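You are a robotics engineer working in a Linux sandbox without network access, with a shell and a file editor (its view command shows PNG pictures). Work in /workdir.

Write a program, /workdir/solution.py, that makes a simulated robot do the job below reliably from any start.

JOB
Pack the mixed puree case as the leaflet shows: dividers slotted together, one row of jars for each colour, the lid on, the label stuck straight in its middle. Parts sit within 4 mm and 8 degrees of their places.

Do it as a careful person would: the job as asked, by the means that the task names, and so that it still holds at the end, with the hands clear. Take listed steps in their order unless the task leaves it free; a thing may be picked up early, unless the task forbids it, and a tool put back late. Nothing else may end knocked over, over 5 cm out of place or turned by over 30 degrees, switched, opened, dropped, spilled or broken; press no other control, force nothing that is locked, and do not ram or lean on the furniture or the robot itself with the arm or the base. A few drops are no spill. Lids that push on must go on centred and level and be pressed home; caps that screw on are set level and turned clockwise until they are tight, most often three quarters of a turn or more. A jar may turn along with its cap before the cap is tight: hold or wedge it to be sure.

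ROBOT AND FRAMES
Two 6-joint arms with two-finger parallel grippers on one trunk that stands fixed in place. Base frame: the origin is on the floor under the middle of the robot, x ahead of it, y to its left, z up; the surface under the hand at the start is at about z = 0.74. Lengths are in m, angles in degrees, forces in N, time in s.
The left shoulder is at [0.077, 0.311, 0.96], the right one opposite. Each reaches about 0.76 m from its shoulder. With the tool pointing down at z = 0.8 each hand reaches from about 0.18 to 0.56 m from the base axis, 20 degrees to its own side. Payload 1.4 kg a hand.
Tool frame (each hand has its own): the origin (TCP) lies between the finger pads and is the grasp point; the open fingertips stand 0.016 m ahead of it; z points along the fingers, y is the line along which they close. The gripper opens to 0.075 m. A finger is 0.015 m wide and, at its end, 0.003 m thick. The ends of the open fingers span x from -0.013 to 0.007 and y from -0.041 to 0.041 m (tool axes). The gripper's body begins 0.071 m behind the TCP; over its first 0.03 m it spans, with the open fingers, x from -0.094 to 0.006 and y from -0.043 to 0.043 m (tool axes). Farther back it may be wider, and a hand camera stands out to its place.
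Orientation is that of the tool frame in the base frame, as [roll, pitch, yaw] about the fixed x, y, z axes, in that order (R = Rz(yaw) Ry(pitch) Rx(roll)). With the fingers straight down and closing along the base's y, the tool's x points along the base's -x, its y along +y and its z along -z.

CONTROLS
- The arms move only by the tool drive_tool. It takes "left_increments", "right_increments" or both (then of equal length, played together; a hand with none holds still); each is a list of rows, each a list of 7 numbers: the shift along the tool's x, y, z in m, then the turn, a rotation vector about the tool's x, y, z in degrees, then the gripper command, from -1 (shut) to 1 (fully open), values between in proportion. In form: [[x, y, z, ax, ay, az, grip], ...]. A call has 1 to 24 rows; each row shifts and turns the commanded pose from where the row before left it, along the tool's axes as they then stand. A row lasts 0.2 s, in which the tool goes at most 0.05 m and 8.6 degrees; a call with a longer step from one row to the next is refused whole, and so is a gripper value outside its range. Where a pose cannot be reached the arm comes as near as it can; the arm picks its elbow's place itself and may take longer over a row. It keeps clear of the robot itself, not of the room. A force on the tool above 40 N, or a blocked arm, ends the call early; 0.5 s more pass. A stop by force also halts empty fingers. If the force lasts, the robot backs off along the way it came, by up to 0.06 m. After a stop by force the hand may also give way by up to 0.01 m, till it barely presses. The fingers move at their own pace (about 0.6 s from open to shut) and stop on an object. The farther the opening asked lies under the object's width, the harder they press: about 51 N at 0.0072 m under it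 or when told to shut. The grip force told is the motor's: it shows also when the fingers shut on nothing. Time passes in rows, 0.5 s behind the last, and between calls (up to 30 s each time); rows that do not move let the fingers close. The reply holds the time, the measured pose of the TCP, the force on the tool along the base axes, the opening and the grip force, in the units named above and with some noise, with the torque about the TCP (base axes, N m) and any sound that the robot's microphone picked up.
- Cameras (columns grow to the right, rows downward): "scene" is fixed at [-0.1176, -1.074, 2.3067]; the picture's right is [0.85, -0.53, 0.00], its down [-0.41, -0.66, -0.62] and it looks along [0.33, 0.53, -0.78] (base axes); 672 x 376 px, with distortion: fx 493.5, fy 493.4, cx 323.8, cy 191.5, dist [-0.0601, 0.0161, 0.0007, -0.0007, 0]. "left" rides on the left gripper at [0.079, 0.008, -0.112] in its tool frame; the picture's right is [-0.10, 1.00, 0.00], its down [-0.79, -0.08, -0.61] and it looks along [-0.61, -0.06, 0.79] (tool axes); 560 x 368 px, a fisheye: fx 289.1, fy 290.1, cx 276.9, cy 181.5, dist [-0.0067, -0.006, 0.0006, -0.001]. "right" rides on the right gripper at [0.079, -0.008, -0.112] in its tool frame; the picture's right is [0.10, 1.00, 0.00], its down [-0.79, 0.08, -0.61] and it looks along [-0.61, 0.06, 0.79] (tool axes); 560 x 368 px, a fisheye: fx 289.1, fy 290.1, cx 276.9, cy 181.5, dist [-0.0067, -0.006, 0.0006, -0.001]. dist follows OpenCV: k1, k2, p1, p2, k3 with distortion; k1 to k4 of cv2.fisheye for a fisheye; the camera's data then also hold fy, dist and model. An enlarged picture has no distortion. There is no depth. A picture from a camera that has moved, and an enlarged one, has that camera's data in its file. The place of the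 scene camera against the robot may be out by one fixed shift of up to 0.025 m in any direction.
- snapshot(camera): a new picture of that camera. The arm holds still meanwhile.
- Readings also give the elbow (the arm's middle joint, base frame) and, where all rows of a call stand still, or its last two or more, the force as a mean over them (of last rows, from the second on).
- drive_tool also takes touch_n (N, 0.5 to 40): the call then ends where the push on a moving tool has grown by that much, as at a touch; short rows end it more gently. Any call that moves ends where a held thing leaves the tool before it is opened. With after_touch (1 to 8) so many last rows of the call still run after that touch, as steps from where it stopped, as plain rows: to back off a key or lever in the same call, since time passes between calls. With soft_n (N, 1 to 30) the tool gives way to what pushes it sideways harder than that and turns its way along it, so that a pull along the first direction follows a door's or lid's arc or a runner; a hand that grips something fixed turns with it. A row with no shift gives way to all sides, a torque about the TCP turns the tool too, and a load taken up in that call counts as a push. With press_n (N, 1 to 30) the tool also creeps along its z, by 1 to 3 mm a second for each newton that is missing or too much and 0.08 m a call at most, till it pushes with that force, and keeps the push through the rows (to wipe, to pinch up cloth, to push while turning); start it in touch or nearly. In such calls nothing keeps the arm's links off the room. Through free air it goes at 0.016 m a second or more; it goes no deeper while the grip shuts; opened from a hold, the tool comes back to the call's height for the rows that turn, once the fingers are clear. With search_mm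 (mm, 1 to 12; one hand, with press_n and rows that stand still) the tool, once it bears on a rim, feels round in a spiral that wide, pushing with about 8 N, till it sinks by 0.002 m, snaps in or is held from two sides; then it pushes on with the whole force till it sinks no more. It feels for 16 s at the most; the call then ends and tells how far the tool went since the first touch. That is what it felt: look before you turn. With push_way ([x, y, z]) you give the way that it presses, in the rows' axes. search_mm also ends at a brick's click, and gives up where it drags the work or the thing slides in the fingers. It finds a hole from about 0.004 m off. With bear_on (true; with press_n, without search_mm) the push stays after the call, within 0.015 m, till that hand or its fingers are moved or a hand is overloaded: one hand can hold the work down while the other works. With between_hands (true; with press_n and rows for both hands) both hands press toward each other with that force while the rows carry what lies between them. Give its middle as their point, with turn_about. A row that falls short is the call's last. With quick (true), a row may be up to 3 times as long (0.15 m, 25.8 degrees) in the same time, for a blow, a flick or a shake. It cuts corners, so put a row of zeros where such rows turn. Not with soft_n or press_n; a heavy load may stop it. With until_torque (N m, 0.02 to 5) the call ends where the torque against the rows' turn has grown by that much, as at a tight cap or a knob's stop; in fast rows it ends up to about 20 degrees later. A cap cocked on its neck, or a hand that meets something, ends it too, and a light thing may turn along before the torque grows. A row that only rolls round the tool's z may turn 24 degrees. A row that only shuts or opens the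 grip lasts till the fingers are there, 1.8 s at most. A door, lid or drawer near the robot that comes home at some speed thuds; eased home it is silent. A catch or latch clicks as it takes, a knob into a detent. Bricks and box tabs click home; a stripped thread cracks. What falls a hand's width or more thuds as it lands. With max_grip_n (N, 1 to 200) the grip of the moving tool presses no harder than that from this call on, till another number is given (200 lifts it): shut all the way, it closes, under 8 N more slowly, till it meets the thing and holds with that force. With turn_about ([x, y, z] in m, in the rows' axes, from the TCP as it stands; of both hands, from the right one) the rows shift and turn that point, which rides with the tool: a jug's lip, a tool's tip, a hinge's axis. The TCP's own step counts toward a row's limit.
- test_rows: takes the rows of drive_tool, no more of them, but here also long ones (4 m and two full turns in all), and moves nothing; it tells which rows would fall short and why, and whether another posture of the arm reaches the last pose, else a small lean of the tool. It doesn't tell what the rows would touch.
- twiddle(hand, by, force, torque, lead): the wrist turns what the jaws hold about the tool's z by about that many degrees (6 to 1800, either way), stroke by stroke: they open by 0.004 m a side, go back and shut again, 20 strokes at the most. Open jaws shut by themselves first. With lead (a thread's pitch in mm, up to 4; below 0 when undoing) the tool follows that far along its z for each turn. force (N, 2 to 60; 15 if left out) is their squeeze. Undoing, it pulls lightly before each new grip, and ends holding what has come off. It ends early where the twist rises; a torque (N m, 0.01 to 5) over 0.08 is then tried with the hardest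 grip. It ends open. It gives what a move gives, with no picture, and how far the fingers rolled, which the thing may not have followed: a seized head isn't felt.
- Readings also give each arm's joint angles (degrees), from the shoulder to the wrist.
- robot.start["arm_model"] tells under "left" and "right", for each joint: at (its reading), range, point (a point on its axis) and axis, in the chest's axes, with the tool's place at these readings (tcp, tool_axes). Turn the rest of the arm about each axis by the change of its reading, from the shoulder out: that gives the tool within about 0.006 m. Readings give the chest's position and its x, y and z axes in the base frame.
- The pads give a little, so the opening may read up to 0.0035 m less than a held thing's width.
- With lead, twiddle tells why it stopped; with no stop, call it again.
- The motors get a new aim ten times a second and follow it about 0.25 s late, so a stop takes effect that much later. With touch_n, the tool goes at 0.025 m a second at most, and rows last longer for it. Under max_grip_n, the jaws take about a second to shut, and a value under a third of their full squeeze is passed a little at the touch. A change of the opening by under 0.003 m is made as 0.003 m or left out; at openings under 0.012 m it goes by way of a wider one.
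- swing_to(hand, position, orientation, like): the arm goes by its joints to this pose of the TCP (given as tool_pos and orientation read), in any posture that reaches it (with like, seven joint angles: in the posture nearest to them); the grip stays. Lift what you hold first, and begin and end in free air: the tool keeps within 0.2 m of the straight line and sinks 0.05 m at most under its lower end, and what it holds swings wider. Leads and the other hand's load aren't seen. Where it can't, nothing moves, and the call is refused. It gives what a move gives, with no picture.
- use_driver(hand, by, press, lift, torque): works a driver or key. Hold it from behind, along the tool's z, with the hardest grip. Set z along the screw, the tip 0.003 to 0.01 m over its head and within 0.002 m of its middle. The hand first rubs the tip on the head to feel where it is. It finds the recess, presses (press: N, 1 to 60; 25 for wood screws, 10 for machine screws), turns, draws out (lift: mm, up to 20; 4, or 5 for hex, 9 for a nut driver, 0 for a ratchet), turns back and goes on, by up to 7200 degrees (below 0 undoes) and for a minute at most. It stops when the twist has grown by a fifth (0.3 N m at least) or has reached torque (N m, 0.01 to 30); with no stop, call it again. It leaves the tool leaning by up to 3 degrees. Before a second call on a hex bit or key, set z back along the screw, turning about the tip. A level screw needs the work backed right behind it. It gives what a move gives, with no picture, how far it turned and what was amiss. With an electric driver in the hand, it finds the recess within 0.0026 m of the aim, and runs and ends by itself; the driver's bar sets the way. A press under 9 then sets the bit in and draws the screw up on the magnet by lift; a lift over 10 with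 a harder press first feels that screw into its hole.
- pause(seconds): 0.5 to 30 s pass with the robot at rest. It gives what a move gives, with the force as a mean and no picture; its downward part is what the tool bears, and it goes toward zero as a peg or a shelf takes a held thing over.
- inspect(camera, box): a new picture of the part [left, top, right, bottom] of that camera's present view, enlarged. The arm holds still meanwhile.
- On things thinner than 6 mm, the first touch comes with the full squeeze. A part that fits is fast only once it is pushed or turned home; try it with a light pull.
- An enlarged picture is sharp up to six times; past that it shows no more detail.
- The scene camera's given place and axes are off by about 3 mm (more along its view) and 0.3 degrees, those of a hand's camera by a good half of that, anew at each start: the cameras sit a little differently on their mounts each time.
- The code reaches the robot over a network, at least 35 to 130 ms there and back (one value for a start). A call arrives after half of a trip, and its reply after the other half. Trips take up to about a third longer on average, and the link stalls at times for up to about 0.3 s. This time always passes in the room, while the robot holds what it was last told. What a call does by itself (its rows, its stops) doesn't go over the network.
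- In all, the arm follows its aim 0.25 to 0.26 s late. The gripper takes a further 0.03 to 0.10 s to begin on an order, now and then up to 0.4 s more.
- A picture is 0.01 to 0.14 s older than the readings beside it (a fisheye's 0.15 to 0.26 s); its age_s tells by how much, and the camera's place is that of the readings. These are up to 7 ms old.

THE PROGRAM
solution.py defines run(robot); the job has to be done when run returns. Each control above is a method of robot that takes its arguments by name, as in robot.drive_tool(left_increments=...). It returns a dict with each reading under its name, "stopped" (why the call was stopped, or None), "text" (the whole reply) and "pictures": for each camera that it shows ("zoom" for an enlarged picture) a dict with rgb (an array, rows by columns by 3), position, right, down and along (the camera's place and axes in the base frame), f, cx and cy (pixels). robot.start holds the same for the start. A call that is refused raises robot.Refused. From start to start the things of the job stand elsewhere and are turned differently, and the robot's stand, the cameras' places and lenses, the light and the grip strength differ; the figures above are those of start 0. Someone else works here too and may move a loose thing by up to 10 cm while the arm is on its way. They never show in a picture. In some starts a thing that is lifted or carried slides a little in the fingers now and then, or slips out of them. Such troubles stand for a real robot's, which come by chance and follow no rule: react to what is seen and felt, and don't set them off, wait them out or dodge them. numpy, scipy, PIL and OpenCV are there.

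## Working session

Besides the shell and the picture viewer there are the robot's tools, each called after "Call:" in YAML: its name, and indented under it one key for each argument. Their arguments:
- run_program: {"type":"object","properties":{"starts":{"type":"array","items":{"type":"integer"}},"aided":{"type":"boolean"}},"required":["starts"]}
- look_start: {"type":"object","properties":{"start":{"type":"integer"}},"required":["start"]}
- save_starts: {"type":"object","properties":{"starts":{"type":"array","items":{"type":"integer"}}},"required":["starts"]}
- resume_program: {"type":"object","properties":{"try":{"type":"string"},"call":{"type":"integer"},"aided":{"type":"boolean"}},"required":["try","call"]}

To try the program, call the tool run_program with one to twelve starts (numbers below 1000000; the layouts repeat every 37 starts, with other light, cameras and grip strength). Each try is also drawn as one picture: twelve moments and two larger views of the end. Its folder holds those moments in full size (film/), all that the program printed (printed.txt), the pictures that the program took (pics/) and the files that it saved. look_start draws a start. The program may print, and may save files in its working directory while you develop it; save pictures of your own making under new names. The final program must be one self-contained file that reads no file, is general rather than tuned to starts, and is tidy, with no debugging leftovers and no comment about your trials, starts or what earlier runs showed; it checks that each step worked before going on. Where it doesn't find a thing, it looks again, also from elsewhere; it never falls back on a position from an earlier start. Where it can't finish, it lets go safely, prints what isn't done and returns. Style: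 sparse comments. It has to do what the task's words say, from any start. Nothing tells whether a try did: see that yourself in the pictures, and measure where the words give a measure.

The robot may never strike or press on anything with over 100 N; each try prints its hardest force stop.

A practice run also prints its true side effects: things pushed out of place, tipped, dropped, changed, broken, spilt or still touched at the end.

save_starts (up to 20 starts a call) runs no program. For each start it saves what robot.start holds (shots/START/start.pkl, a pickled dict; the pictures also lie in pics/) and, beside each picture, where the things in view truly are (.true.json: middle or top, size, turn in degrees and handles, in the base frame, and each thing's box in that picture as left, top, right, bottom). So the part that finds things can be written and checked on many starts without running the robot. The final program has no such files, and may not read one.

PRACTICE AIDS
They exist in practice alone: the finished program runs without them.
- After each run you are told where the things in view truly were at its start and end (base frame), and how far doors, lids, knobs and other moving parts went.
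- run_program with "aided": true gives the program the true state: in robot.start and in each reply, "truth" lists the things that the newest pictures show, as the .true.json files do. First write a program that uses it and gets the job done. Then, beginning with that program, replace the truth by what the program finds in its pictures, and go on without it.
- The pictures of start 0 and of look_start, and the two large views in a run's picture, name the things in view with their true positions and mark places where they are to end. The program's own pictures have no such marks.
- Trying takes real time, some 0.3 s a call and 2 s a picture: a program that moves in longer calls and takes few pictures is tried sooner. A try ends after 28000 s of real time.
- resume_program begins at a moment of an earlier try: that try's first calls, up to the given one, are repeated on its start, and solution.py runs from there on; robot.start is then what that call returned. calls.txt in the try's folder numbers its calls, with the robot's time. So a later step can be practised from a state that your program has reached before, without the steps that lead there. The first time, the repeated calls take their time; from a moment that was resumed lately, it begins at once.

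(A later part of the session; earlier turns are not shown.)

```bash
cd /workdir/src; cat kin.py view.py track.py shot.py arm.py
```

```text
import re
import time
from copy import copy
from functools import lru_cache
from itertools import islice, product
from math import acos, atan2, cos, hypot, sin

import numpy as np
import cv2
from scipy.optimize import linear_sum_assignment
from scipy.spatial import ConvexHull
from scipy.spatial.distance import cdist
from scipy.spatial.transform import Rotation as Rot

SIDE = {'left': 1, 'right': -1}
LO = np.radians([-148, -88, 2, -88, 2, -118])
HI = np.radians([148, 118, 175, 88, 178, 118])
FOLDED = np.radians(155)
FLIP = np.diag([-1., 1, -1])


def rx(a):
    c, s = cos(a), sin(a)
    return np.array([[1, 0, 0], [0, c, -s], [0, s, c]])


def ry(a):
    c, s = cos(a), sin(a)
    return np.array([[c, 0, s], [0, 1, 0], [-s, 0, c]])


def rz(a):
    c, s = cos(a), sin(a)
    return np.array([[c, -s, 0], [s, c, 0], [0, 0, 1]])


def pose(p=(0, 0, 0), R=None):
    T = np.eye(4)
    T[:3, 3] = p
    if R is not None:
        T[:3, :3] = R
    return T


def inv(T):
    return pose(-T[:3, :3].T @ T[:3, 3], T[:3, :3].T)


def apply(T, P):
    return np.asarray(P, float) @ T[:3, :3].T + T[:3, 3]


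def rotvec(R):
    return Rot.from_matrix(R).as_rotvec()


def rotmat(v):
    return cv2.Rodrigues(np.asarray(v, float))[0]


def wrap(a, period=2 * np.pi):
    return (a + period / 2) % period - period / 2


def aim(heading, tilt=0.):
    """Tool axes with level jaws, the fingers leaning from straight down toward the heading."""
    return rz(heading) @ ry(-tilt) @ FLIP


def pinch(heading, dip, roll):
    """Tool axes with one finger above the other, pointing along the heading and down by the dip."""
    return aim(heading, np.pi / 2 - dip) @ rz(roll)


def chain(hand, q):
    """Joint origins, joint axes and the tool's pose."""
    R0 = rz(q[0])
    base = np.array([.06, .3 * SIDE[hand], .96])
    shoulder = base + R0 @ [.02, 0, 0]
    elbow = shoulder + R0 @ ry(q[1]) @ [0, 0, .264]
    wrist = elbow + R0 @ ry(q[1] + q[2] - np.pi / 2) @ [.245, 0, .06]
    R4 = R0 @ ry(q[1] + q[2] + q[3] - np.pi)
    cross = wrist + R4 @ [0, 0, -.074]
    R5 = R4 @ rx(q[4] - np.pi / 2)
    R = R5 @ rz(q[5]) @ FLIP
    origins = np.array([base, shoulder, elbow, wrist, cross, cross])
    axes = np.array([R0[:, 2], R0[:, 1], R0[:, 1], R0[:, 1], R4[:, 0], R5[:, 2]])
    return origins, axes, pose(cross + R @ [.044, 0, .1663], R)


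def fk(hand, q):
    return chain(hand, q)[2]


def ik(hand, T, offset=0.):
    """Joint angles with the elbow up, and the room left to the nearest limit (below 0: out of reach)."""
    (xx, yx, zx, px), (xy, yy, zy, py), (xz, _, zz, pz), _ = T.tolist()
    x, y, z = px - .044 * xx - .1663 * zx - .06, py - .044 * xy - .1663 * zy - .3 * SIDE[hand], pz - .044 * xz - .1663 * zz - .96
    yaw = atan2(y, x)
    c, s = cos(yaw), sin(yaw)
    pitch = atan2(-c * zx - s * zy, -zz)
    swing = acos(max(-1, min(1, s * zx - c * zy)))
    roll = atan2(s * xx - c * xy, c * yy - s * yx)
    r, h = hypot(x, y) - .02 + .074 * sin(pitch), z + .074 * cos(pitch)
    a, b, d = .264, hypot(.245, .06), hypot(r, h)
    bend = acos(max(-1, min(1, (d * d - a * a - b * b) / (2 * a * b))))
    q1 = atan2(r, h) - atan2(b * sin(bend), a + b * cos(bend))
    q2 = bend + atan2(.06, .245)
    q = np.array([yaw, q1, q2, pitch + np.pi - q1 - q2, swing, roll]) - offset
    return q, min(*(q - LO).tolist(), *(HI - q).tolist(), FOLDED - q[2], (bend - .35) / 2 + 10 * min(a + b - d, 0))


class View:
    """A picture with its lens; points are given in the camera's frame."""

    def __init__(self, pic):
        self.raw = np.asarray(pic['rgb'])
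        self.h, self.w = self.raw.shape[:2]
        self.f = np.array([pic['f'], pic.get('fy', pic['f'])], float)
        self.c = np.array([pic['cx'], pic['cy']], float)
        self.model = pic.get('model')
        self.k = np.asarray(pic.get('dist', [0] * 5), float)
        u, _, vt = np.linalg.svd(np.c_[pic['right'], pic['down'], pic['along']])
        self.told = pose(pic['position'], u @ vt)

    def project(self, P):
        P = np.asarray(P, float)
        k = self.k
        if self.model == 'fisheye':
            r = np.hypot(P[..., 0], P[..., 1]) + 1e-12
            t = np.minimum(np.arctan2(r, P[..., 2]), 1.7)
            t2 = t * t
            xy = P[..., :2] * (t * (1 + t2 * (k[0] + t2 * (k[1] + t2 * (k[2] + t2 * k[3])))) / r)[..., None]
        else:
            xy = P[..., :2] / np.maximum(P[..., 2:], 1e-3)
            if self.model == 'radial':
                x, y = xy[..., 0], xy[..., 1]
                r2 = np.minimum(x * x + y * y, 2)
                g = 1 + r2 * (k[0] + r2 * (k[1] + r2 * k[4]))
                xy = np.stack([x * g + 2 * k[2] * x * y + k[3] * (r2 + 2 * x * x),
                               y * g + 2 * k[3] * x * y + k[2] * (r2 + 2 * y * y)], -1)
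        return xy * self.f + self.c

    def rays(self, uv):
        want = (np.asarray(uv, float) - self.c) / self.f
        xy = want.copy()
        for _ in range(6):
            if self.model == 'fisheye':
                t = np.linalg.norm(xy, axis=-1, keepdims=True) + 1e-12
                d = np.concatenate([xy * np.sin(t) / t, np.cos(t)], -1)
            else:
                d = np.concatenate([xy, np.ones_like(xy[..., :1])], -1)
            xy = xy + want - (self.project(d) - self.c) / self.f
        return d / np.linalg.norm(d, axis=-1, keepdims=True)


def sample(img, uv):
    uv = np.asarray(uv, np.float32)
    flat = uv.reshape(-1, 2)
    pad = -len(flat) % 512
    flat = np.concatenate([flat, np.zeros((pad, 2), np.float32)]).reshape(-1, 512, 2)
    out = cv2.remap(img, flat, None, cv2.INTER_LINEAR, borderMode=cv2.BORDER_REPLICATE)
    out = out.reshape(-1, *img.shape[2:])
    return out[:len(out) - pad].reshape(*uv.shape[:-1], *img.shape[2:])


def edge(a, b, side, channel=0, width=0., step=.005):
    """Samples on a line: point, tangent, the way to the brighter side, channel, ridge width."""
    a, b = np.asarray(a, float), np.asarray(b, float)
    n = max(2, int(np.linalg.norm(b - a) / step))
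    P = a + (b - a) * ((np.arange(n) + .5) / n)[:, None]
    rest = np.r_[(b - a) / np.linalg.norm(b - a), side, channel, width]
    return np.c_[P, np.tile(rest, (n, 1))]


def nudge(T, d):
    """Shift and turn a pose in its own frame."""
    return T @ pose(d[:3], rotmat(d[3:]))


def profiles(view, T, E, maps, free, reach):
    """Edge strength across each visible sample, and how a change of pose moves the sample."""
    P = E[:, :3]
    uv = view.project(apply(T, P))
    along = view.project(apply(T, P + 1e-4 * E[:, 3:6])) - uv
    across = view.project(apply(T, P + 1e-4 * E[:, 6:9])) - uv
    along /= np.linalg.norm(along, axis=1, keepdims=True) + 1e-12
    normal = np.c_[-along[:, 1], along[:, 0]]
    scale = (normal * across).sum(1)
    normal *= np.where(scale < 0, -1, 1)[:, None]
    seen = (uv > 2).all(1) & (uv < [view.w - 3, view.h - 3]).all(1) & (sample(free, uv) > .99)
    seen &= apply(T, P)[:, 2] > .01
    E, P, uv, along, normal, scale = E[seen], P[seen], uv[seen], along[seen], normal[seen], abs(scale[seen])
    if len(E) < 4:
        return None
    offs = np.arange(-reach, reach + .1, .5)
    grid = uv[:, None] + offs[None, :, None] * normal[:, None]
    half = np.maximum(E[:, 10] * scale * 5e3, np.where(E[:, 10] > 0, .9, 0))[:, None, None] * normal[:, None]
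    score = np.zeros(grid.shape[:2])
    for c, img in enumerate(maps):
        m = E[:, 9] == c
        if not m.any():
            continue
        n, t = normal[m, None], 1.5 * along[m, None]

        def rise(g):
            return sum(sample(img, g + n + k * t) - sample(img, g - n + k * t) for k in (-1, 0, 1)) / 3
        up, down = rise(grid[m] - half[m]), -rise(grid[m] + half[m])
        ridge = np.sqrt(np.maximum(up, 0) * np.maximum(down, 0))
        score[m] = np.where(E[m, 10:] > 0, ridge, up)
    score *= sample(free, grid) > .99
    J = np.stack([((view.project(apply(nudge(T, d), P)) - uv) * normal).sum(1) for d in np.eye(6) * 1e-5], 1) / 1e-5
    return np.maximum(score, 0), J, seen


def track(view, T, E, maps, free, cov, strong=.25, noise=1., slack=1.):
    """Fit a model's pose in the camera to the picture's edges, given its likely pose and spread."""
    rng = np.random.default_rng(0)
    L = np.linalg.cholesky(cov + 1e-12 * np.eye(6))
    got = profiles(view, T, E, maps, free, 1)
    if got is None:
        return None
    spread = np.percentile(np.linalg.norm(got[1] @ L, axis=1), 80)
    reach = int(np.clip(3 * spread, 4, 40))
    z = np.zeros(6)
    if reach > 4:
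        score, J, _ = profiles(view, T, E, maps, free, reach)
        score = np.minimum(score / strong, 1.5).astype(np.float32)
        pick = slice(None, None, max(1, len(J) // 120))
        score, A = score[pick], 2 * (J @ L)[pick]
        Z = rng.normal(size=(2500, 6)) * 1.3
        for blur in (reach / 8, reach / 12, reach / 18, 1., .7, .5):
            blur = max(blur, .5)
            soft = cv2.dilate(score, np.ones((1, 2 * int(blur * 1.5) + 1), np.uint8))
            soft = np.pad(cv2.GaussianBlur(soft, (0, 1), 2 * blur), ((0, 0), (1, 1)))
            at = np.clip(np.rint(Z @ A.T).astype(int) + 2 * reach + 1, 0, 4 * reach + 2)
            value = soft[np.arange(len(A)), at].mean(1) - .004 * (Z ** 2).sum(1)
            best = Z[np.argsort(-value)[:50]]
            z = best[0]
            stir = np.linalg.cholesky(np.linalg.inv(A.T @ A / len(A) / (2 * blur) ** 2 * 6 + 4 * np.eye(6)))
            Z = np.r_[best, best[rng.integers(50, size=1500)] + rng.normal(size=(1500, 6)) @ stir.T]
    d = L @ z
    for reach, tol in ((4, 1.5), (3, 1.), (2, .7), (2, .7)):
        got = profiles(view, nudge(T, d), E, maps, free, reach + 1)
        if got is None:
            return None
        score, J, seen = got
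        offs = np.arange(-reach - 1, reach + 1.1, .5)
        k = np.argmax((score * np.exp(-.5 * (offs / (1.5 * reach)) ** 2))[:, 1:-1], 1) + 1
        i = np.arange(len(k))
        for _ in range(2):
            k = np.clip(k + (score[i, k + 1] > score[i, k]) - 1 * (score[i, k - 1] > score[i, k]), 1, len(offs) - 2)
        a, b, c = score[i, k - 1], score[i, k], score[i, k + 1]
        miss = offs[k] + np.clip(.25 * (a - c) / np.minimum(a - 2 * b + c, -1e-9), -.5, .5)
        clear = np.clip(b / strong * 2 - .6, 0, 1) * (b >= np.maximum(a, c))
        A, z0 = J @ L, np.linalg.solve(L, d)
        dz = np.zeros(6)
        for _ in range(5):
            w = clear / (1 + ((miss - A @ dz) / tol / slack) ** 2) ** 2 / noise ** 2
            H = A.T @ (w[:, None] * A) + np.eye(6)
            dz = np.linalg.solve(H, A.T @ (w * miss) - z0)
        d = L @ (z0 + dz)
    miss = miss - A @ dz
    good = np.zeros(len(E), bool)
    good[seen] = (clear > .5) & (abs(miss) < slack)
    info = J.T @ (w[:, None] * J)
    return {'T': nudge(T, d), 'info': info, 'pull': np.linalg.solve(info + 1e-3 * np.eye(6), J.T @ (w * miss)),
            'cov': L @ np.linalg.inv(H) @ L.T, 'good': good, 'seen': seen, 'shift': d, 'miss': miss,
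            'share': good.sum() / seen.sum(), 'count': int(good.sum()), 'odd': np.linalg.norm(z0 + dz)}


def finger_outline(half):
    """Corners of one finger (tool axes) at half an opening."""
    return np.array([[x, half + y, z] for z, back, thick in FINGER for x, y in ((.006, 0), (.006, thick), (back, 0), (back, thick * .6))])


FINGER = [(.016, -.008, .003), (.005, -.016, .005), (-.005, -.022, .0075), (-.015, -.028, .0105),
          (-.03, -.037, .0165), (-.045, -.055, .022), (-.062, -.09, .025)]
OUTLINE_SHIFT = [.0001, -.0004, -.0025]


class Shot(View):
    """A hand camera's picture with colour maps, and the part of it that the hand leaves free."""

    def __init__(self, pic, arm):
        super().__init__(pic)
        self.hand, self.arm, self.link = arm.hand, arm, arm.link()
        self.free = np.ones((self.h, self.w), np.float32)
        for side in (1, -1):
            self.hide(apply(inv(self.mount), finger_outline(arm.opening / 2) * [1, side, 1]), 5)
        self.hide(apply(inv(self.mount), [[x, y, z] for x in (-.094, .006) for y in np.linspace(-.05, .05, 7)
                                          for z in (-.064, -.11)]), 5)
        if self.model == 'fisheye':
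            u, v = np.meshgrid(np.arange(self.w) - self.c[0], np.arange(self.h) - self.c[1])
            self.free[np.hypot(u, v) > 1.02 * self.f[0]] = 0
        rgb = cv2.GaussianBlur(self.raw.astype(np.float32), (0, 0), .6)
        px = rgb[::3, ::3][self.free[::3, ::3] > 0]
        grey = np.full(3, 110, np.float32)
        for limit in (.3, .15):
            n = px / grey
            plain = (np.ptp(n, axis=1) < limit * n.max(1)) & (px.mean(1) > 45) & (px.max(1) < 235)
            if plain.sum() > 50:
                tint = np.median(px[plain] / px[plain].mean(1, keepdims=True), axis=0)
                grey = 110 * tint
        self.rgb = rgb / grey
        self.hide_arm(arm.partner)
        log = np.log(self.rgb + .08)
        self.rg, self.gb = log[..., 0] - log[..., 1], log[..., 1] - log[..., 2]
        self.blue = np.ascontiguousarray(self.rgb[..., 2])
        self.looks = {}

    @property
    def mount(self):
        return self.arm.mount

    def hide(self, P, margin):
        hull = cv2.convexHull(np.clip(self.project(P), -2000, 2000).astype(np.int32))
        cv2.fillPoly(self.free, [hull], 0)
        cv2.polylines(self.free, [hull], True, 0, 2 * margin)

    def hide_arm(self, arm):
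        balls = np.r_[carry(arm.tool(), hand_balls(arm.hand, round(arm.opening * 1000))), arm_balls(arm.hand, arm.link())]
        P = apply(inv(self.camera()), balls[:, :3])
        sizes = self.f[0] * (balls[:, 3] + .004) / np.linalg.norm(P, axis=1)
        for (u, v), size in zip(self.project(P[P[:, 2] > .02]), sizes[P[:, 2] > .02]):
            cv2.circle(self.free, (int(u), int(v)), int(size), 0, -1)

    def camera(self):
        return true_tool(self.hand, self.link, self.arm.err) @ self.mount

    def in_sight(self, Q):
        uv = self.project(Q)
        inside = (Q[..., 2] > .01) & (uv > 0).all(-1) & (uv < [self.w - 1, self.h - 1]).all(-1)
        return uv, inside & (sample(self.free, uv) > .99)

    def at(self, img, P):
        """A map's values at points in the room, and whether each is in sight."""
        uv, seen = self.in_sight(apply(inv(self.camera()), P))
        return sample(img, uv), seen

    def colour(self, name):
        """How much each pixel has a named look, from 0 to 1."""
        if name not in self.looks:
            rg, gb = self.rg, self.gb
            margin = {'purple': lambda: np.minimum(-gb - .2, rg - .08),
                      'green': lambda: np.minimum(gb - .22, -rg - .2),
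                      'orange': lambda: np.minimum(rg - .44, gb - .25),
                      'purple puree': lambda: np.minimum(-gb - .09, rg - .09),
                      'green puree': lambda: np.minimum(gb - .45, .36 - rg),
                      'orange puree': lambda: np.minimum(rg - .37, gb - .4),
                      'brown': lambda: np.minimum(np.minimum(rg - .08, .46 - rg), gb - .2),
                      'teal': lambda: np.minimum(-rg - .13, .2 - abs(gb)),
                      'tinted': lambda: np.hypot(rg, gb) - .27,
                      'white': lambda: np.log(self.rgb.min(2) + .08) / 16,
                      'line': lambda: cv2.morphologyEx(self.blue, cv2.MORPH_TOPHAT, np.ones((9, 9))) / 4 - .07}[name]()
            self.looks[name] = np.clip(.5 + margin / .12, 0, 1)
        return self.looks[name]


def true_mount(shots):
    """The camera's pose on the hand, from the outline of the open fingers in some pictures."""
    E = []
    for s in (1, -1):
        for (z0, b0, t0), (z1, b1, t1) in zip(FINGER[:4], FINGER[1:]):
            E.append(edge([.006, s * (.0375 + t0), z0], [.006, s * (.0375 + t1), z1], [0, s, 0], step=.002))
            E.append(edge([b0, s * .0375, z0], [b1, s * .0375, z1], [0, -s, 0], step=.002))
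    E = np.concatenate(E)
    E[:, :3] += OUTLINE_SHIFT
    grey = np.median([shot.rgb.mean(2) for shot in shots], 0)
    fit = track(shots[0], inv(shots[0].mount), E, [grey], np.ones_like(grey), np.diag([3, 3, 3, 3, 3, 3]) ** 2 * 1e-6, .15, slack=1.5)
    LOG('mount', shots[0].hand, fit)
    return inv(fit['T']) if fit and fit['share'] > .7 else shots[0].mount


def slide(before, after, T, P, maps):
    """How a held thing at T (tool axes) has slid between the pads, from its points P in two pictures."""
    def values(shot, blur, moves):
        uv = shot.project(np.array([apply(inv(shot.mount) @ move(*m) @ T, P) for m in moves]))
        v = np.hstack([sample(cv2.GaussianBlur(m, (0, 0), blur) - cv2.GaussianBlur(m, (0, 0), 3 * blur), uv) for m in maps(shot)])
        v = np.tanh(v / .08)
        return v / (np.linalg.norm(v, axis=1, keepdims=True) + 1e-6)

    def move(down, across, turn):
        return pose([-.004, 0, .008], ry(turn)) @ pose([.004, 0, -.008] - down * T[:3, 2] + across * np.cross([0, 1, 0], T[:3, 2]))
    P = P[before.in_sight(apply(inv(before.mount) @ T, P))[1]]
    best, grid = np.array([.002, 0, 0]), np.mgrid[-5:8, -1:2, -10:11].reshape(3, -1).T * [.001, .0006, .03]
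    for blur, span in ((1.3, 1), (.8, .2)):
        moves = np.r_[[[0, 0, 0]], best + span * grid]
        match = values(after, blur, moves) @ values(before, blur, moves[:1])[0]
        best = moves[np.argmax(match - .015 * np.hypot(1, np.linalg.norm(moves / [.003, .0005, .04], axis=1)))]
    LOG('slide', best * [1e3, 1e3, 57.3], match[0], match.max())
    if match.max() < .35:
        return None
    return move(*best) @ T if match.max() > match[0] + .04 else T


class Trouble(RuntimeError):
    pass


class Caught(Trouble):
    pass


def reading(reply, hand):
    return pose(reply[hand + '_tool_pos'], Rot.from_euler('xyz', reply[hand + '_orientation'], degrees=True).as_matrix())


def shortfall(reply):
    """Why a call did not get to its end; the joints' usual lag doesn't count."""
    lags = re.findall(r'short by ([\d.]+) m and ([\d.]+) degrees', reply['text'])
    if 'would meet' in reply['text'] or any(float(way) > .015 or float(turn) > 8 for way, turn in lags):
        return 'a pose is out of reach'
    return reply['stopped']


def difference(A, B):
    """The nudge that takes pose A to pose B."""
    M = inv(A) @ B
    return np.r_[M[:3, 3], rotvec(M[:3, :3])]


def between(A, B, s):
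    return nudge(A, s * difference(A, B))


def shifted(T, d):
    return pose(T[:3, 3] + d, T[:3, :3])


def mount_errors(hand, err):
    base = pose([.06, .3 * SIDE[hand], .96])
    return nudge(base, err[:6]) @ inv(base), nudge(pose(), err[12:])


def true_tool(hand, q, err):
    """The tool's pose with the errors of stand, joints and hand mount."""
    stand, flange = mount_errors(hand, err)
    return stand @ fk(hand, q + err[6:12]) @ flange


def torques(hand, q, load, own=1):
    """What the weights of a load and of the arm itself ask of each joint."""
    origins, axes, T = chain(hand, q)
    masses = ((origins[2], 1.1 * own, 2), (origins[3], .72 * own, 3), (origins[4], .62 * own, 4),
              (apply(T, [-.03, 0, -.09]), .7 * own, 6), (T[:3, 3], load, 6))
    return sum(9.81 * mass * np.cross(axes, P - origins)[:, 2] * (np.arange(6) < n) for P, mass, n in masses)


class Arm:
    PLAY = np.radians([.15, .08, .02, .03, .11, .09])
    GIVE = np.radians([0, .06, .02, .35, .3, 0])
    DEAD = np.radians([.03, .05, .05, .08, .08, .15])
    STIFF = np.array([80., 80, 80, 35, 35, 35])

    def __init__(self, robot, hand):
        self.robot, self.hand = robot, hand
        self.friction = np.radians([.35, 1.1, .65, .62, .62, .6])
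        self.bias = np.radians([0, 0, -.4, .2, 0, 0])
        self.correct(np.zeros(18))
        self.cmd = reading(robot.start, hand)
        self.mount = inv(self.cmd) @ View(robot.start['pictures'][hand]).told
        self.q = ik(hand, self.cmd)[0]
        self.play = np.zeros(6)
        self.way = np.zeros(6)
        self.opening = robot.start[hand + '_opening']
        self.grip, self.synced = 1., False
        self.held = self.in_hand = self.came = self.first = self.partner = None

    def correct(self, err):
        self.err, self.undo = err, [inv(T) for T in mount_errors(self.hand, err)]

    def load(self):
        return self.held.weight if self.held else 0

    def flex(self, q):
        return -self.GIVE * torques(self.hand, q, self.load())

    def link(self):
        return self.q + self.play + self.flex(self.q)

    def tool(self):
        return true_tool(self.hand, self.link(), self.err)

    def solve(self, T):
        """Link angles that truly put the tool at T, and the room left to the limits."""
        return ik(self.hand, self.undo[0] @ T @ self.undo[1], self.err[6:12])

    def sag(self, q):
        return torques(self.hand, q, self.load(), 0) / self.STIFF

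    def take(self, reply):
        q = ik(self.hand, reading(reply, self.hand))[0]
        self.q, self.play = q, np.clip(self.play - (q - self.q), -self.PLAY, self.PLAY)
        self.opening = reply[self.hand + '_opening']

    def send(self, poses, still=1, **options):
        rows, at = [], self.cmd
        for T in poses:
            d = difference(at, T)
            n = int(max(np.linalg.norm(d[:3]) / .049, np.linalg.norm(d[3:]) / .148)) + 1
            for k in range(n):
                step = difference(between(at, T, k / n), between(at, T, (k + 1) / n))
                rows.append([*map(float, step[:3]), *map(float, np.degrees(step[3:])), self.grip])
            at = T
        rows += [[0.] * 6 + [self.grip]] * still
        for k in range(0, len(rows), 24):
            reply = self.robot.drive_tool(**{self.hand + '_increments': rows[k:k + 24]}, **options)
            why = shortfall(reply)
            self.synced &= 'out of reach' not in reply['text']
            LOG('text', [line for line in reply['text'].splitlines() if re.search('reach|sound|hear|stopped|thud|click', line)])
            if self.held and (reply[self.hand + '_opening'] < .5 * self.held.width or 'left the tool' in str(why)):
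                LOG('note', 'lost', self.held.name, why)
                why, self.held = f'the {self.held.name} slipped out', None
            if why:
                self.take(reply)
                self.cmd, self.synced = reading(reply, self.hand), False
                self.way[:] = 0
                LOG('stopped', self.hand, why)
                raise Trouble(why)
        self.cmd = at
        self.partner.take(reply)
        return reply

    def sync(self):
        """Make the commanded pose known again; needs free air."""
        T = fk(self.hand, self.q)
        angles = Rot.from_matrix(T[:3, :3]).as_euler('xyz', degrees=True)
        try:
            reply = self.robot.swing_to(hand=self.hand, position=T[:3, 3].tolist(), orientation=angles.tolist())
        except self.robot.Refused:
            return
        self.take(reply)
        self.cmd, self.synced = T, True
        self.way[:] = 0

    def relax(self):
        """Stop pushing against whatever holds the hand back."""
        self.take(self.send([fk(self.hand, self.q + self.bias + self.sag(self.q))]))
        self.way[:] = 0

    def follow(self, path, still=1):
        """Run through link angles, leading each joint by its friction and play."""
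        q, play, way = self.q.copy(), self.play.copy(), self.way.copy()
        lead = ik(self.hand, self.cmd)[0] - q - self.sag(q)
        poses, turned = [], np.array([q, play])
        for link in path:
            link = link - self.flex(link)
            e = link - q - play
            go = abs(e) > self.DEAD
            sign = np.sign(e)
            care = np.where((sign != way) & (len(path) == 1), .75, 1)
            lead = np.where(go, self.bias + sign * self.friction * care, lead)
            if not poses and len(path) > 1 and (go & (sign != way)).any():
                poses.append(fk(self.hand, q + lead + self.sag(q)))
            turned = np.where(go & (sign != way), [q, play], turned)
            play = np.where(go, -sign * self.PLAY, play)
            q = np.where(go, link - play, q)
            way = np.where(go, sign, way)
            poses.append(fk(self.hand, np.clip(q + lead + self.sag(q), LO + .005, HI - .005)))
        far = abs(q - self.q).max() > .08
        reply = self.send(poses, still)
        self.q, self.play = turned
        self.take(reply)
        self.way = way
        short = (q - self.q) * go * (care == 1)
        if abs(short).max() > .1:
            self.synced = False
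        short = np.clip(short, -.012, .012) * .6 if far else np.clip(short, -.006, .006) * .3
        self.bias += short
        self.friction = np.clip(self.friction + .2 * short * way, .003, .028)

    def miss(self, T, point=(0, 0, 0)):
        """How far a point of the tool is from where pose T has it, and the turn between them."""
        now = self.tool()
        return apply(T, point) - apply(now, point), np.linalg.norm(difference(now, T)[3:])

    def settle(self, T, tol=.001, point=(0, 0, 0), tries=6):
        for _ in range(tries):
            d, turn = self.miss(T, point)
            if np.linalg.norm(d * [1, 1, .5]) < tol and turn < 10 * tol:
                return True
            self.follow(self.links([T]))
        return False

    def sink(self, goal, start, end, point, step=.003):
        """Go down along goal(height) in small, corrected steps; gives the height where the hand stays."""
        height, idle, waits = start, 0, 0
        d = self.miss(goal(height), point)[0]
        while idle < 3 and height - d[2] > end + .001:
            last = height - d[2]
            waits = waits + 1 if np.hypot(*d[:2]) > .0015 and waits < 2 and d[2] > -.003 else 0
            height = max(min(height - step * (not waits), last), last - .006, end - .002)
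            self.follow(self.links([goal(height)]))
            d = self.miss(goal(height), point)[0]
            idle = idle + 1 if height - d[2] > last - .001 and d[2] < -.002 else 0
            LOG('sink', '%.1f' % ((height - d[2]) * 1e3), d * 1e3)
        return height - d[2]

    def through(self, stops, pace=.02, still=1):
        """Go along straight lines, by about the pace in each row."""
        poses = []
        for A, B in zip([self.tool()] + stops, stops):
            d = difference(A, B)
            n = int(max(np.linalg.norm(d[:3]) / pace, np.linalg.norm(d[3:]) / min(.1, 6 * pace))) + 1
            poses += [between(A, B, (k + 1) / n) for k in range(n)]
        self.follow(self.links(poses), still)

    def line(self, T, pace=.02, still=1):
        self.through([T], pace, still)

    def links(self, poses):
        solved = [self.solve(T) for T in poses]
        if min(room for _, room in solved) < -.1:
            raise Trouble('a pose is out of reach')
        return [q for q, _ in solved]

    def fingers(self, width, force=None, rows=2):
        self.grip = float(np.clip(2 * width / .075 - 1, -1, 1))
        self.take(self.send([], rows, **({'max_grip_n': force} if force else {})))
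        return self.opening
```

```bash
cd /workdir/src; cat world.py find.py models.py room.py
```

```text
def seen_from(T, spread):
    """The spread of a pose T in its own axes, given that of the frame which carries it."""
    R, p = T[:3, :3].T, T[:3, 3]
    A = np.block([[R, -R @ np.cross(np.eye(3), p)], [np.zeros((3, 3)), R]])
    return A @ spread @ A.T


class Calibration:
    """One filter over both arms' hidden errors and the places of the things they look at."""
    JITTER = np.diag([.0004] * 3 + [.0012] * 3) ** 2

    def __init__(self, arms):
        self.arms = arms
        self.slots = {'left': 0, 'right': 18}
        spread = [.01] * 3 + [.012, .025, .008] + [.008, .015, .015, .045, .025, .01] + [.003] * 3 + [.005, .005, .04]
        self.x = np.zeros(36)
        self.P = np.diag(spread * 2) ** 2
        for hand in arms:
            for p in ([.35, .1, .85], [.35, .5, .85], [.5, .3, .85]):
                q = ik(hand, pose(np.multiply(p, [1, SIDE[hand], 1]), aim(0, .2)))[0]
                H = self.slopes(lambda x: true_tool(hand, q, self.errors(hand, x)), self.own(hand))[:3]
                self.P -= self.P @ H.T @ np.linalg.solve(H @ self.P @ H.T + np.eye(3) * .012 ** 2, H @ self.P)

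    def own(self, hand):
        return list(range(self.slots[hand], self.slots[hand] + 18))

    def errors(self, hand, x):
        return x[self.slots[hand]:self.slots[hand] + 18]

    def slopes(self, f, which, x=None):
        x = self.x if x is None else x
        T, H = f(x), np.zeros((6, len(x)))
        for i in which:
            y = x.copy()
            y[i] += 1e-5
            M = inv(T) @ f(y)
            H[:, i] = np.r_[M[:3, 3], M[2, 1], M[0, 2], M[1, 0]] / 1e-5
        return H

    def put(self, name, T, spread=.02, turn=.1, height=0.):
        """Start anew on where a thing stands."""
        if name not in self.slots:
            self.slots[name] = len(self.x)
            self.x = np.r_[self.x, np.zeros(4)]
            self.P = np.pad(self.P, (0, 4))
        i = self.slots[name]
        self.x[i:i + 4] = *T[:3, 3], np.arctan2(T[1, 0], T[0, 0])
        self.P[i:i + 4] = self.P[:, i:i + 4] = 0
        self.P[i:i + 4, i:i + 4] = np.diag([spread, spread, height + 1e-5, turn]) ** 2

    def loosen(self, name, spread=.002, turn=.015):
        i = self.slots[name]
        self.P[i:i + 4, i:i + 4] += np.diag([spread, spread, 0, turn]) ** 2

    def place(self, name, x=None):
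        x = self.x if x is None else x
        i = self.slots[name]
        return pose(x[i:i + 3], rz(x[i + 3]))

    def relative(self, shot, name):
        def f(x):
            return inv(true_tool(shot.hand, shot.link, self.errors(shot.hand, x)) @ shot.mount) @ self.place(name, x)
        return f, self.own(shot.hand) + list(range(self.slots[name], self.slots[name] + 4))

    def expect(self, shot, name):
        f, which = self.relative(shot, name)
        H, T = self.slopes(f, which), f(self.x)
        return T, H @ self.P @ H.T + seen_from(T, self.JITTER)

    def learn(self, shot, name, fit):
        f, which = self.relative(shot, name)
        seen = fit['T']
        noise = np.linalg.inv(fit['info'] + 1e-3 * np.eye(6)) + seen_from(seen, self.JITTER)
        x = self.x.copy()
        for _ in range(3):
            H = self.slopes(f, which, x)
            gain = self.P @ H.T @ np.linalg.inv(H @ self.P @ H.T + noise)
            x = self.x + gain @ (difference(f(x), seen) + fit['pull'] + H @ (x - self.x))
        self.x = x
        self.P = self.P - gain @ H @ self.P
        self.P = (self.P + self.P.T) / 2
        own = self.own(shot.hand)
        self.P[own, own] += np.array([5e-5] * 3 + [1.5e-4] * 9 + [5e-5] * 3 + [1.5e-4] * 3) ** 2
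        for hand, arm in self.arms.items():
            arm.correct(self.errors(hand, x))


TABLE = .74
CELL = .003


def floor_grid(z, box):
    x, y = np.meshgrid(np.arange(box[0], box[1], CELL), np.arange(box[2], box[3], CELL), indexing='ij')
    return np.stack([x, y, np.full_like(x, z)], -1)


def peaks(score, count, apart):
    score = score.copy()
    for _ in range(count):
        i, j = np.unravel_index(np.argmax(score), score.shape)
        yield i, j, score[i, j]
        cv2.circle(score, (int(j), int(i)), int(apart / CELL), -9, -1)


def search(shot, z, pattern, yaws, near=None):
    """Likely places of a flat pattern: (look, weight, rectangles as x0, x1, y0, y1) at height z."""
    P = floor_grid(z, (.1, .95, -.8, .7))
    maps = {}
    for look, _, _ in pattern:
        value, seen = shot.at(shot.colour(look), P)
        maps[look] = ((2 * value - 1) * seen).astype(np.float32)
    n = int(max(np.hypot(*np.abs(np.reshape(r, (2, 2))).max(1)) for _, _, rects in pattern for r in rects) / CELL) + 1
    u, v = np.mgrid[-n:n + 1, -n:n + 1] * CELL
    scores = []
    for yaw in yaws:
        x, y = u * np.cos(yaw) + v * np.sin(yaw), v * np.cos(yaw) - u * np.sin(yaw)
        kernels = dict.fromkeys(maps, 0)
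        for look, weight, rects in pattern:
            inside = np.any([(x >= r[0]) & (x <= r[1]) & (y >= r[2]) & (y <= r[3]) for r in rects], 0)
            kernels[look] = kernels[look] + weight * inside / inside.sum()
        scores.append(sum(cv2.filter2D(maps[k], -1, kernels[k].astype(np.float32), borderType=cv2.BORDER_CONSTANT)
                          for k in maps))
    scores = np.array(scores) / sum(abs(weight) for _, weight, _ in pattern)
    if near is not None:
        scores *= np.linalg.norm(P[..., :2] - near, axis=-1) < .14
    return [(score, pose([*P[i, j, :2], TABLE], rz(yaws[np.argmax(scores[:, i, j])])))
            for i, j, score in peaks(scores.max(0), 5, .025)]


def mirrored(*rects):
    return [r for x0, x1, y0, y1 in rects for r in ((x0, x1, y0, y1), (-x1, -x0, -y1, -y0))]


CASE_PATTERN = [('tinted', 1, [(-.1, .1, -.07, .07)]),
                ('tinted', 1, mirrored((-.105, .105, .068, .079), (.095, .107, -.078, .078))),
                ('tinted', -1.5, mirrored((-.12, .12, .087, .1), (.116, .13, -.09, .09))),
                ('line', 1.5, mirrored((-.11, .11, .083, .089), (.113, .12, -.085, .085)))]
LID_PATTERN = [('brown', 1, [(-.12, .12, -.06, .06)]), ('teal', 2, mirrored((-.12, .12, .07, .09))),
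               ('teal', -.5, mirrored((.13, .15, -.09, .09))), ('brown', -.7, mirrored((.13, .15, -.06, .06)))]
RACK = [(-.06, .115), (-.03, .115), (0, .0825), (.03, .0825), (.06, .0825)]
LABEL_PATTERN = [('white', 1, [(-.035, .035, -.035, .035)]),
                 ('white', -1, mirrored((-.045, .045, .042, .052), (.042, .049, -.045, .045)))]


def block(x0, x1, y0, y1, z0, z1):
    return np.array([[x0 + x1, y0 + y1, z0 + z1], [x1 - x0, y1 - y0, z1 - z0]]) / 2


def mix(shot, weights):
    return shot.rgb @ np.float32(weights)


class Thing:
    """A thing's edges for the cameras and its solids for the hands, in its own frame."""
    z, strong, noise, enough, weight = TABLE, .25, 1., 30, 0.
    lift, likely, near, share, least, odd, slack = 0., .3, 1., .7, .6, 5., 1.

    def maps(self, shot):
        return [shot.blue]


class Case(Thing):
    name, pattern, level, yaws = 'case', CASE_PATTERN, .815, range(0, 180, 5)
    A, B, H, FLOOR, PITCH = .1125, .084, .075, .004, .057
    OUTER, likely, least, odd = (.1205, .088), .22, .68, 3.3
    solids = [block(-.1205, .1205, -.088, .088, 0, FLOOR), block(-.1205, .1205, B, .088, 0, H),
              block(-.1205, .1205, -.088, -B, 0, H), block(A, .1205, -.088, .088, 0, H), block(-.1205, -A, -.088, .088, 0, H)]

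    def edges(self, eye):
        a, b, h = self.A, self.B, self.H
        E = [edge([-a + .004, s * b, h], [a - .004, s * b, h], [0, s, 0]) for s in (1, -1)]
        E += [edge([s * a, y0, h], [s * a, y1, h], [s, 0, 0]) for s in (1, -1)
              for y0, y1 in ((-b + .003, -.035), (-.021, .021), (.035, b - .003))]
        return np.concatenate(E)


class Strip(Thing):
    """The origin is the middle of the top edge."""
    enough, weight, width = 12, .01, .0023

    def __init__(self, index):
        self.index, self.long = index, index < 2
        self.name = f'{"long" if self.long else "short"} strip {index + 1 - 2 * (not self.long)}'
        self.a, self.h = (.115, .048) if self.long else (.0825, .05)
        self.in_rack = pose([0, RACK[index][0], .008 + self.h])
        self.solids = [block(-self.a, self.a, -.0015, .0015, -self.h, 0)]

    def top(self):
        cuts = [-.111, -.064, -.05, -.007, .007, .05, .064, .111] if self.long else [-.079, .079]
        return np.concatenate([edge([x0, 0, 0], [x1, 0, 0], [0, 1, 0], 0, .003) for x0, x1 in zip(cuts[::2], cuts[1::2])])

    def held(self, first, shot, T):
        """The strip's pose in the hand: flat between the pads, its side measured on its top edge."""
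        across = np.array([0, np.sign(T[1, 1]), 0])
        along = T[:3, 0] * [1, 0, 1] / np.hypot(T[0, 0], T[2, 0])
        T = inv(shot.mount) @ pose(T[:3, 3] * [1, 0, 1], np.c_[along, across, np.cross(along, across)])
        fit = track(shot, T, self.top(), [shot.blue], shot.free, np.diag([.3, 1, .3, 1, 1, 5]) ** 2 * 1e-6)
        LOG('held', self.name, fit)
        return shot.mount @ fit['T'] if fit and fit['share'] > .6 else None

    def shows_top(self, shot, T, spread):
        """Whether the picture has the top edge where pose T has it, within about a spread of heights."""
        cov = np.diag([.001, .0007, spread, .002, spread / self.a, .005]) ** 2
        fit = track(shot, inv(shot.camera()) @ T, self.top(), [shot.blue], shot.free, cov)
        LOG('top', self.name, fit)
        return bool(fit) and fit['share'] > .5 and fit['count'] >= 10 and fit['odd'] < 3.2

    def ends(self, eye, depth):
        E = []
        for s in (1, -1):
            y = np.sign(eye[1]) * (.0015 if s * eye[0] < self.a else -.0015)
            E.append(edge([s * self.a, y, -.004], [s * self.a, y, -depth], [-s, 0, 0], 1, step=.003))
        return np.concatenate(E)

    def edges(self, eye):
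        return np.r_[self.top(), self.ends(eye, .03)]

    def maps(self, shot):
        return [shot.blue, 1.5 * mix(shot, [1, 0, -1])]


def moved(E, T):
    return np.c_[apply(T, E[:, :3]), E[:, 3:6] @ T[:3, :3].T, E[:, 6:9] @ T[:3, :3].T, E[:, 9:]]


class Rack(Thing):
    name, level, yaws = 'rack', .797, range(-140, -40, 3)
    solids = [block(-.078, .078, -.078, .078, 0, .008), block(-.058, .058, -.073, .073, 0, .026)]
    GROUND, enough, share, maps = (.125, .09), 15, .86, Strip.maps

    def __init__(self, strips):
        self.strips = list(strips)

    @property
    def pattern(self):
        lines = [RACK[strip.index] for strip in self.strips]
        return [('line', 2, [(-a, a, y - .002, y + .002) for y, a in lines]),
                ('line', -1, [(-.08, .08, y + .008, y + .022) for y, _ in RACK[:4]]),
                ('brown', .5, [(-.075, .075, lines[0][0] - .01, lines[-1][0] + .01)]),
                ('line', -.7, [(x, x + .024, y - .003, y + .003) for y, a in lines for x in (a + .006, -a - .03)])]

    def edges(self, eye):
        return np.concatenate([moved(s.edges(apply(inv(s.in_rack), eye)), s.in_rack) for s in self.strips])


class Jar(Thing):
    PROFILE = [(.068, 0), (.068, .021), (.0665, .022), (.055, .022), (.046, .0255), (.004, .0255), (0, .022), (0, 0)]
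    ROUND = np.array([rz(t)[:, 0] for t in np.linspace(0, 2 * np.pi, 48, endpoint=False)])
    HUES = {'purple': (.6, -1), 'green': (-1, .4), 'orange': (1, .1)}
    strong, noise, slack, enough, weight, width = .15, 1.5, 1.5, 16, .17, .044
    solids, hull = [block(-.02, .02, -.02, .02, 0, .068)], block(-.0255, .0255, -.0255, .0255, 0, .068)

    def __init__(self, colour, index):
        self.colour, self.name = colour, f'{colour} jar {index + 1}'

    def edges(self, eye):
        out, round_ = self.ROUND, self.ROUND @ rz(np.pi / 2).T
        E = [np.c_[r * out + [0, 0, z], round_, -out, np.zeros((48, 2))] for z, r in self.PROFILE[1:-1]]
        for z0, z1, r in ((.056, .066, .022), (.006, .036, .0255)):
            for s in (1, -1):
                a = np.arctan2(eye[1], eye[0]) + s * np.arccos(min(1, r / np.hypot(*eye[:2])))
                n = np.array([np.cos(a), np.sin(a), 0])
                E.append(edge(r * n + [0, 0, z0], r * n + [0, 0, z1], -n, step=.003))
        E = np.concatenate(E)
        ray = [0, 0, .04] - eye
        across = np.linalg.svd(ray[None])[2][1:]
        flat = (E[:, :3] - eye) @ across.T / ((E[:, :3] - eye) @ ray)[:, None] * (ray @ ray)
        hull = ConvexHull(flat).equations
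        gap = flat @ hull[:, :2].T + hull[:, 2]
        normal = hull[np.argmax(gap, 1), :2] @ across
        tangent = E[:, 3:6] @ across.T @ across
        along = abs((normal * tangent).sum(1)) < .25 * np.linalg.norm(tangent, axis=1)
        E[:, 6:9] = -normal
        cap = np.c_[.0213 * out + [0, 0, .0677], round_, -out, np.ones(48), np.zeros(48)]
        opaque = abs(E[:, 2] - .046) > .008
        return np.r_[E[(gap.max(1) > -.00008) & along & opaque], cap[out @ -ray > .4 * np.hypot(*ray[:2])]]

    def maps(self, shot):
        a, b = self.HUES[self.colour]
        return [np.clip(a * shot.rg + b * shot.gb, 0, 1.1), np.log(shot.rgb.mean(2) + .08)]

    def held(self, first, shot, T):
        """The jar's pose in the hand, from how its print and cap have moved since the first picture."""
        eye = apply(inv(T), shot.mount[:3, 3])
        z = np.arange(.005, .068, .0013)
        line = [*zip(np.interp(z, *np.transpose(self.PROFILE[-2:0:-1])), z), *[(r, .068) for r in np.arange(-.024, -.017, .0013)]]
        turns = np.arctan2(eye[1], eye[0]) + np.linspace(-.8, .8, 18)
        return slide(first, shot, T, np.array([rz(t) @ [r, 0, z] for t in turns for r, z in line]), self.maps)

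    def shows_cap(self, shot, T):
        """Whether the picture has the cap of this colour where pose T has it; None if that's hidden."""
        out = self.ROUND
        hue, seen = shot.at(shot.colour(self.colour), apply(T, .012 * out + [0, 0, .068]))
        if seen.mean() < .6:
            return None
        E = np.c_[.0213 * out + [0, 0, .0677], out @ rz(np.pi / 2).T, -out, np.ones(48), np.zeros(48)]
        spread = np.diag([2, 2, 1.5, 1, 1, 1]) ** 2 * 1e-6
        fit = track(shot, inv(shot.camera()) @ T, E, self.maps(shot), shot.free, spread, .12, 1.5, 1.2)
        LOG('cap', self.name, fit, hue.mean(), seen.mean())
        return bool(fit) and fit['count'] >= 13 and fit['odd'] < 4 and hue[seen].mean() > .7


class Lid(Thing):
    """The origin is the middle of the top face."""
    name, pattern, level, yaws = 'lid', LID_PATTERN, .7965, range(0, 180, 5)
    A, B, BAND, H, WALL = .125, .0927, .0705, .028, .003
    GROUND, z, lift, strong, weight, width = (.135, .103), .7965, .001, .1, .05, .028
    solids = [block(-A, A, -B, B, -H, 0)]

    def edges(self, eye):
        a, b, c, h = self.A, self.B, self.BAND, self.H
        E = []
        for s in (1, -1):
            E += [edge([-a + .004, s * y, 0], [a - .004, s * y, 0], [0, side, 0], step=.007) for y, side in ((c, -s), (b, s))]
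            E += [edge([s * a, t * (c + .003), 0], [s * a, t * (b - .003), 0], [s, 0, 0]) for t in (1, -1)]
            if s * eye[1] > b + .04:
                E.append(edge([-a + .004, s * b, -h], [a - .004, s * b, -h], [0, 0, 1], step=.01))
            if s * eye[0] > a + .04:
                E.append(edge([s * a, -b + .004, -h], [s * a, b - .004, -h], [0, 0, 1], step=.01))
            elif s * eye[0] < a - .01:
                E.append(edge([s * a, -c + .004, 0], [s * a, c - .004, 0], [-s, 0, 0]))
        return np.concatenate(E)

    def maps(self, shot):
        return [mix(shot, [1, -1, 0])]


class Label(Thing):
    """The origin is the label's middle; y points to the top of its text."""
    name, pattern, level, yaws = 'label', LABEL_PATTERN, .815, range(-126, -50, 6)
    A, B, GROUND = .038, .038, (.065, .1)
    z, lift, strong, noise, near, share = .815, .002, .4, 2., .28, .8
    solids, width = [block(-A, A, -B, B, -.001, 0)], 0

    def __init__(self, part=-B):
        self.part = part
        self.enough = .45 * len(self.edges(None))

    def edges(self, eye):
        """The outline of the part beyond y = self.part."""
        a, b = self.A, self.B
        E = [edge([-a + .002, s * b, 0], [a - .002, s * b, 0], [0, -s, 0], step=.003) for s in (1, -1) if s * b >= self.part]
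        return np.concatenate(E + [edge([s * a, self.part + .002, 0], [s * a, b - .002, 0], [-s, 0, 0], step=.003) for s in (1, -1)])


DISPENSER = block(-.052, .052, -.012, .085, -.075, -.001)


def fit_thing(shot, thing, T, cov, room=None):
    """Track a thing from its likely pose in the camera; None where the picture doesn't bear it out."""
    E = thing.edges(inv(T)[:3, 3])
    if room:
        E = E[~room.hides(shot.camera()[:3, 3], apply(shot.camera() @ T, E[:, :3]))]
    fit = len(E) >= thing.enough and track(shot, T, E, thing.maps(shot), shot.free, cov, thing.strong, thing.noise, thing.slack)
    return fit if fit and fit['count'] >= thing.enough else None


def find_jars(shots, colour, count=6):
    """Places where the pictures agree on a cap of that colour, with the share of agreement."""
    top = floor_grid(TABLE + .068, (.1, .85, -.62, .6))
    r = np.hypot(*np.mgrid[-11:12, -11:12]) * CELL
    disc, ring = [(m / m.sum()).astype(np.float32) for m in (r < .0185, (r > .026) & (r < .032))]
    total, weight, views = 0, 1e-6, 0
    for shot in shots:
        cap, seen = shot.at(shot.colour(colour), top)
        eye = shot.camera()[:3, 3]
        slant = (eye[2] - top[..., 2]) / np.linalg.norm(top - eye, axis=-1)
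        w = (cv2.filter2D(seen.astype(np.float32), -1, disc) > .97) * (slant > .42) * slant ** 2
        body, below = shot.at(shot.colour('tinted'), top - [0, 0, .045])
        score = cv2.filter2D(cap, -1, disc) - .3 * cv2.filter2D(cap * seen, -1, ring) - .5 * (1 - body) * below
        total, weight, views = total + w * score, weight + w, views + (w > 0)
    score = (total / (weight + .05)).astype(np.float32)
    return [(v, top[i, j, :2], views[i, j]) for i, j, v in peaks(score, count, .045)]


@lru_cache(None)
def hand_balls(hand, millimetres):
    """Spheres (x, y, z, radius) that cover the hand at an opening, in the tool's frame."""
    levels, backs, thicks = np.array(FINGER[::-1]).T
    balls = []
    for z in (.016, .012, .007, .002, -.003, -.009, -.016, -.024, -.033, -.043, -.053, -.063):
        back, thick = np.interp(z, levels, backs), np.interp(z, levels, thicks)
        for s in np.linspace(0, 1, 3 + int(-back / .012)):
            balls += [[.006 + s * (back - .006), side * (millimetres / 2000 + y), z, 0]
                      for side in (1, -1) for y in (0, thick * (1 - .4 * s))]
    balls += [[x, y, z, .008] for x in np.linspace(-.086, -.002, 7) for y in np.linspace(-.038, .038, 7) for z in (-.077, -.095)]
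    balls += [[x, .008 * SIDE[hand], z, r] for x, z, r in ((.079, -.112, .02), (.088, -.124, .022), (.06, -.13, .018),
                                                          (.04, -.135, .018), (.02, -.135, .018))]
    return np.array(balls + [[-.044, 0, -.125, .04], [-.044, 0, -.166, .04]])


def outline_balls(solids):
    """Points on the edges of some blocks."""
    points = []
    for centre, half in solids:
        for axis in range(3):
            line = np.linspace(-1, 1, int(half[axis] / .006) + 2)
            points += [centre + half * np.roll([s, u, v], axis) for s in line for u in (1, -1) for v in (1, -1)]
    return np.c_[points, np.zeros(len(points))]


def carry(T, balls):
    return np.c_[apply(T, balls[:, :3]), balls[:, 3]]


def thinned(balls):
    return balls[(np.arange(len(balls)) % 4 == 0) | (balls[:, 3] > .01)]


def arm_balls(hand, q):
    """Spheres that cover the upper arm, the forearm and the wrist's motors."""
    (_, shoulder, elbow, wrist, cross, _), axes, _ = chain(hand, q)
    along = rz(q[0]) @ ry(q[1] + q[2] - np.pi / 2)[:, 0]
    limbs = [np.linspace(shoulder, elbow, 5)[1:], np.linspace(wrist - .2 * along, wrist + .015 * along, 6)]
    motors = [cross + .035 * axes[4], cross + .07 * axes[4], (wrist + cross) / 2 + .045 * axes[4]]
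    return np.r_[np.c_[np.concatenate(limbs), [.044] * 10], np.c_[motors, [.035] * 3]]


def ball_gap(A, B):
    return (cdist(A[:, :3], B[:, :3]) - A[:, 3:] - B[:, 3]).min()


def shoulder_gap(hand, balls):
    return (np.hypot(balls[:, 0] - .06, balls[:, 1] - .3 * SIDE[hand]) - balls[:, 3]).min() - .09


class Room:
    """What stands around a hand: blocks, jars and the other arm."""

    def __init__(self, blocks, jars, balls):
        self.turns = np.array([T[:3, :3] for T, _ in blocks])
        self.centres = np.array([apply(T, solid[0]) for T, solid in blocks])
        self.halves = np.array([solid[1] for _, solid in blocks])
        self.jars, self.balls = np.reshape(jars, (-1, 3)), np.reshape(balls, (-1, 4))

    def distances(self, P):
        """From each point to the nearest block or jar."""
        d = abs((P - self.centres[:, None]) @ self.turns) - self.halves[:, None]
        near = (np.linalg.norm(np.maximum(d, 0), axis=2) + np.minimum(d.max(2), 0)).min(0)
        low = P[:, 2] < .9
        d = P[low] - self.jars[:, None]
        for radius, height in ((.0255, .052), (.022, .068)) if d.size else ():
            out, up = np.hypot(d[..., 0], d[..., 1]) - radius, d[..., 2] - height
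            d_jars = np.hypot(np.maximum(out, 0), np.maximum(up, 0)) + np.minimum(np.maximum(out, up), 0)
            near[low] = np.minimum(near[low], d_jars.min(0))
        return near

    def gap(self, balls, floor=TABLE):
        gap = (np.minimum(self.distances(balls[:, :3]), balls[:, 2] - floor) - balls[:, 3]).min()
        return min(gap, ball_gap(thinned(balls), self.balls) - .018) if len(self.balls) else gap

    def hides(self, eye, P):
        """Which points lie behind a block or a jar."""
        rays = (eye - P) / np.linalg.norm(eye - P, axis=1, keepdims=True)
        Q = P + np.arange(.008, .16, .006)[:, None, None] * rays
        return (self.distances(Q.reshape(-1, 3)) < .002).reshape(-1, len(P)).any(0)

    def shows(self, eye, P):
        """Whether the other arm leaves the view of a point open."""
        ray = np.c_[np.linspace(eye, P, 12)[:-2], np.linspace(.01, .025, 10)]
        return not len(self.balls) or ball_gap(ray, self.balls[self.balls[:, 3] > 0]) > 0
```

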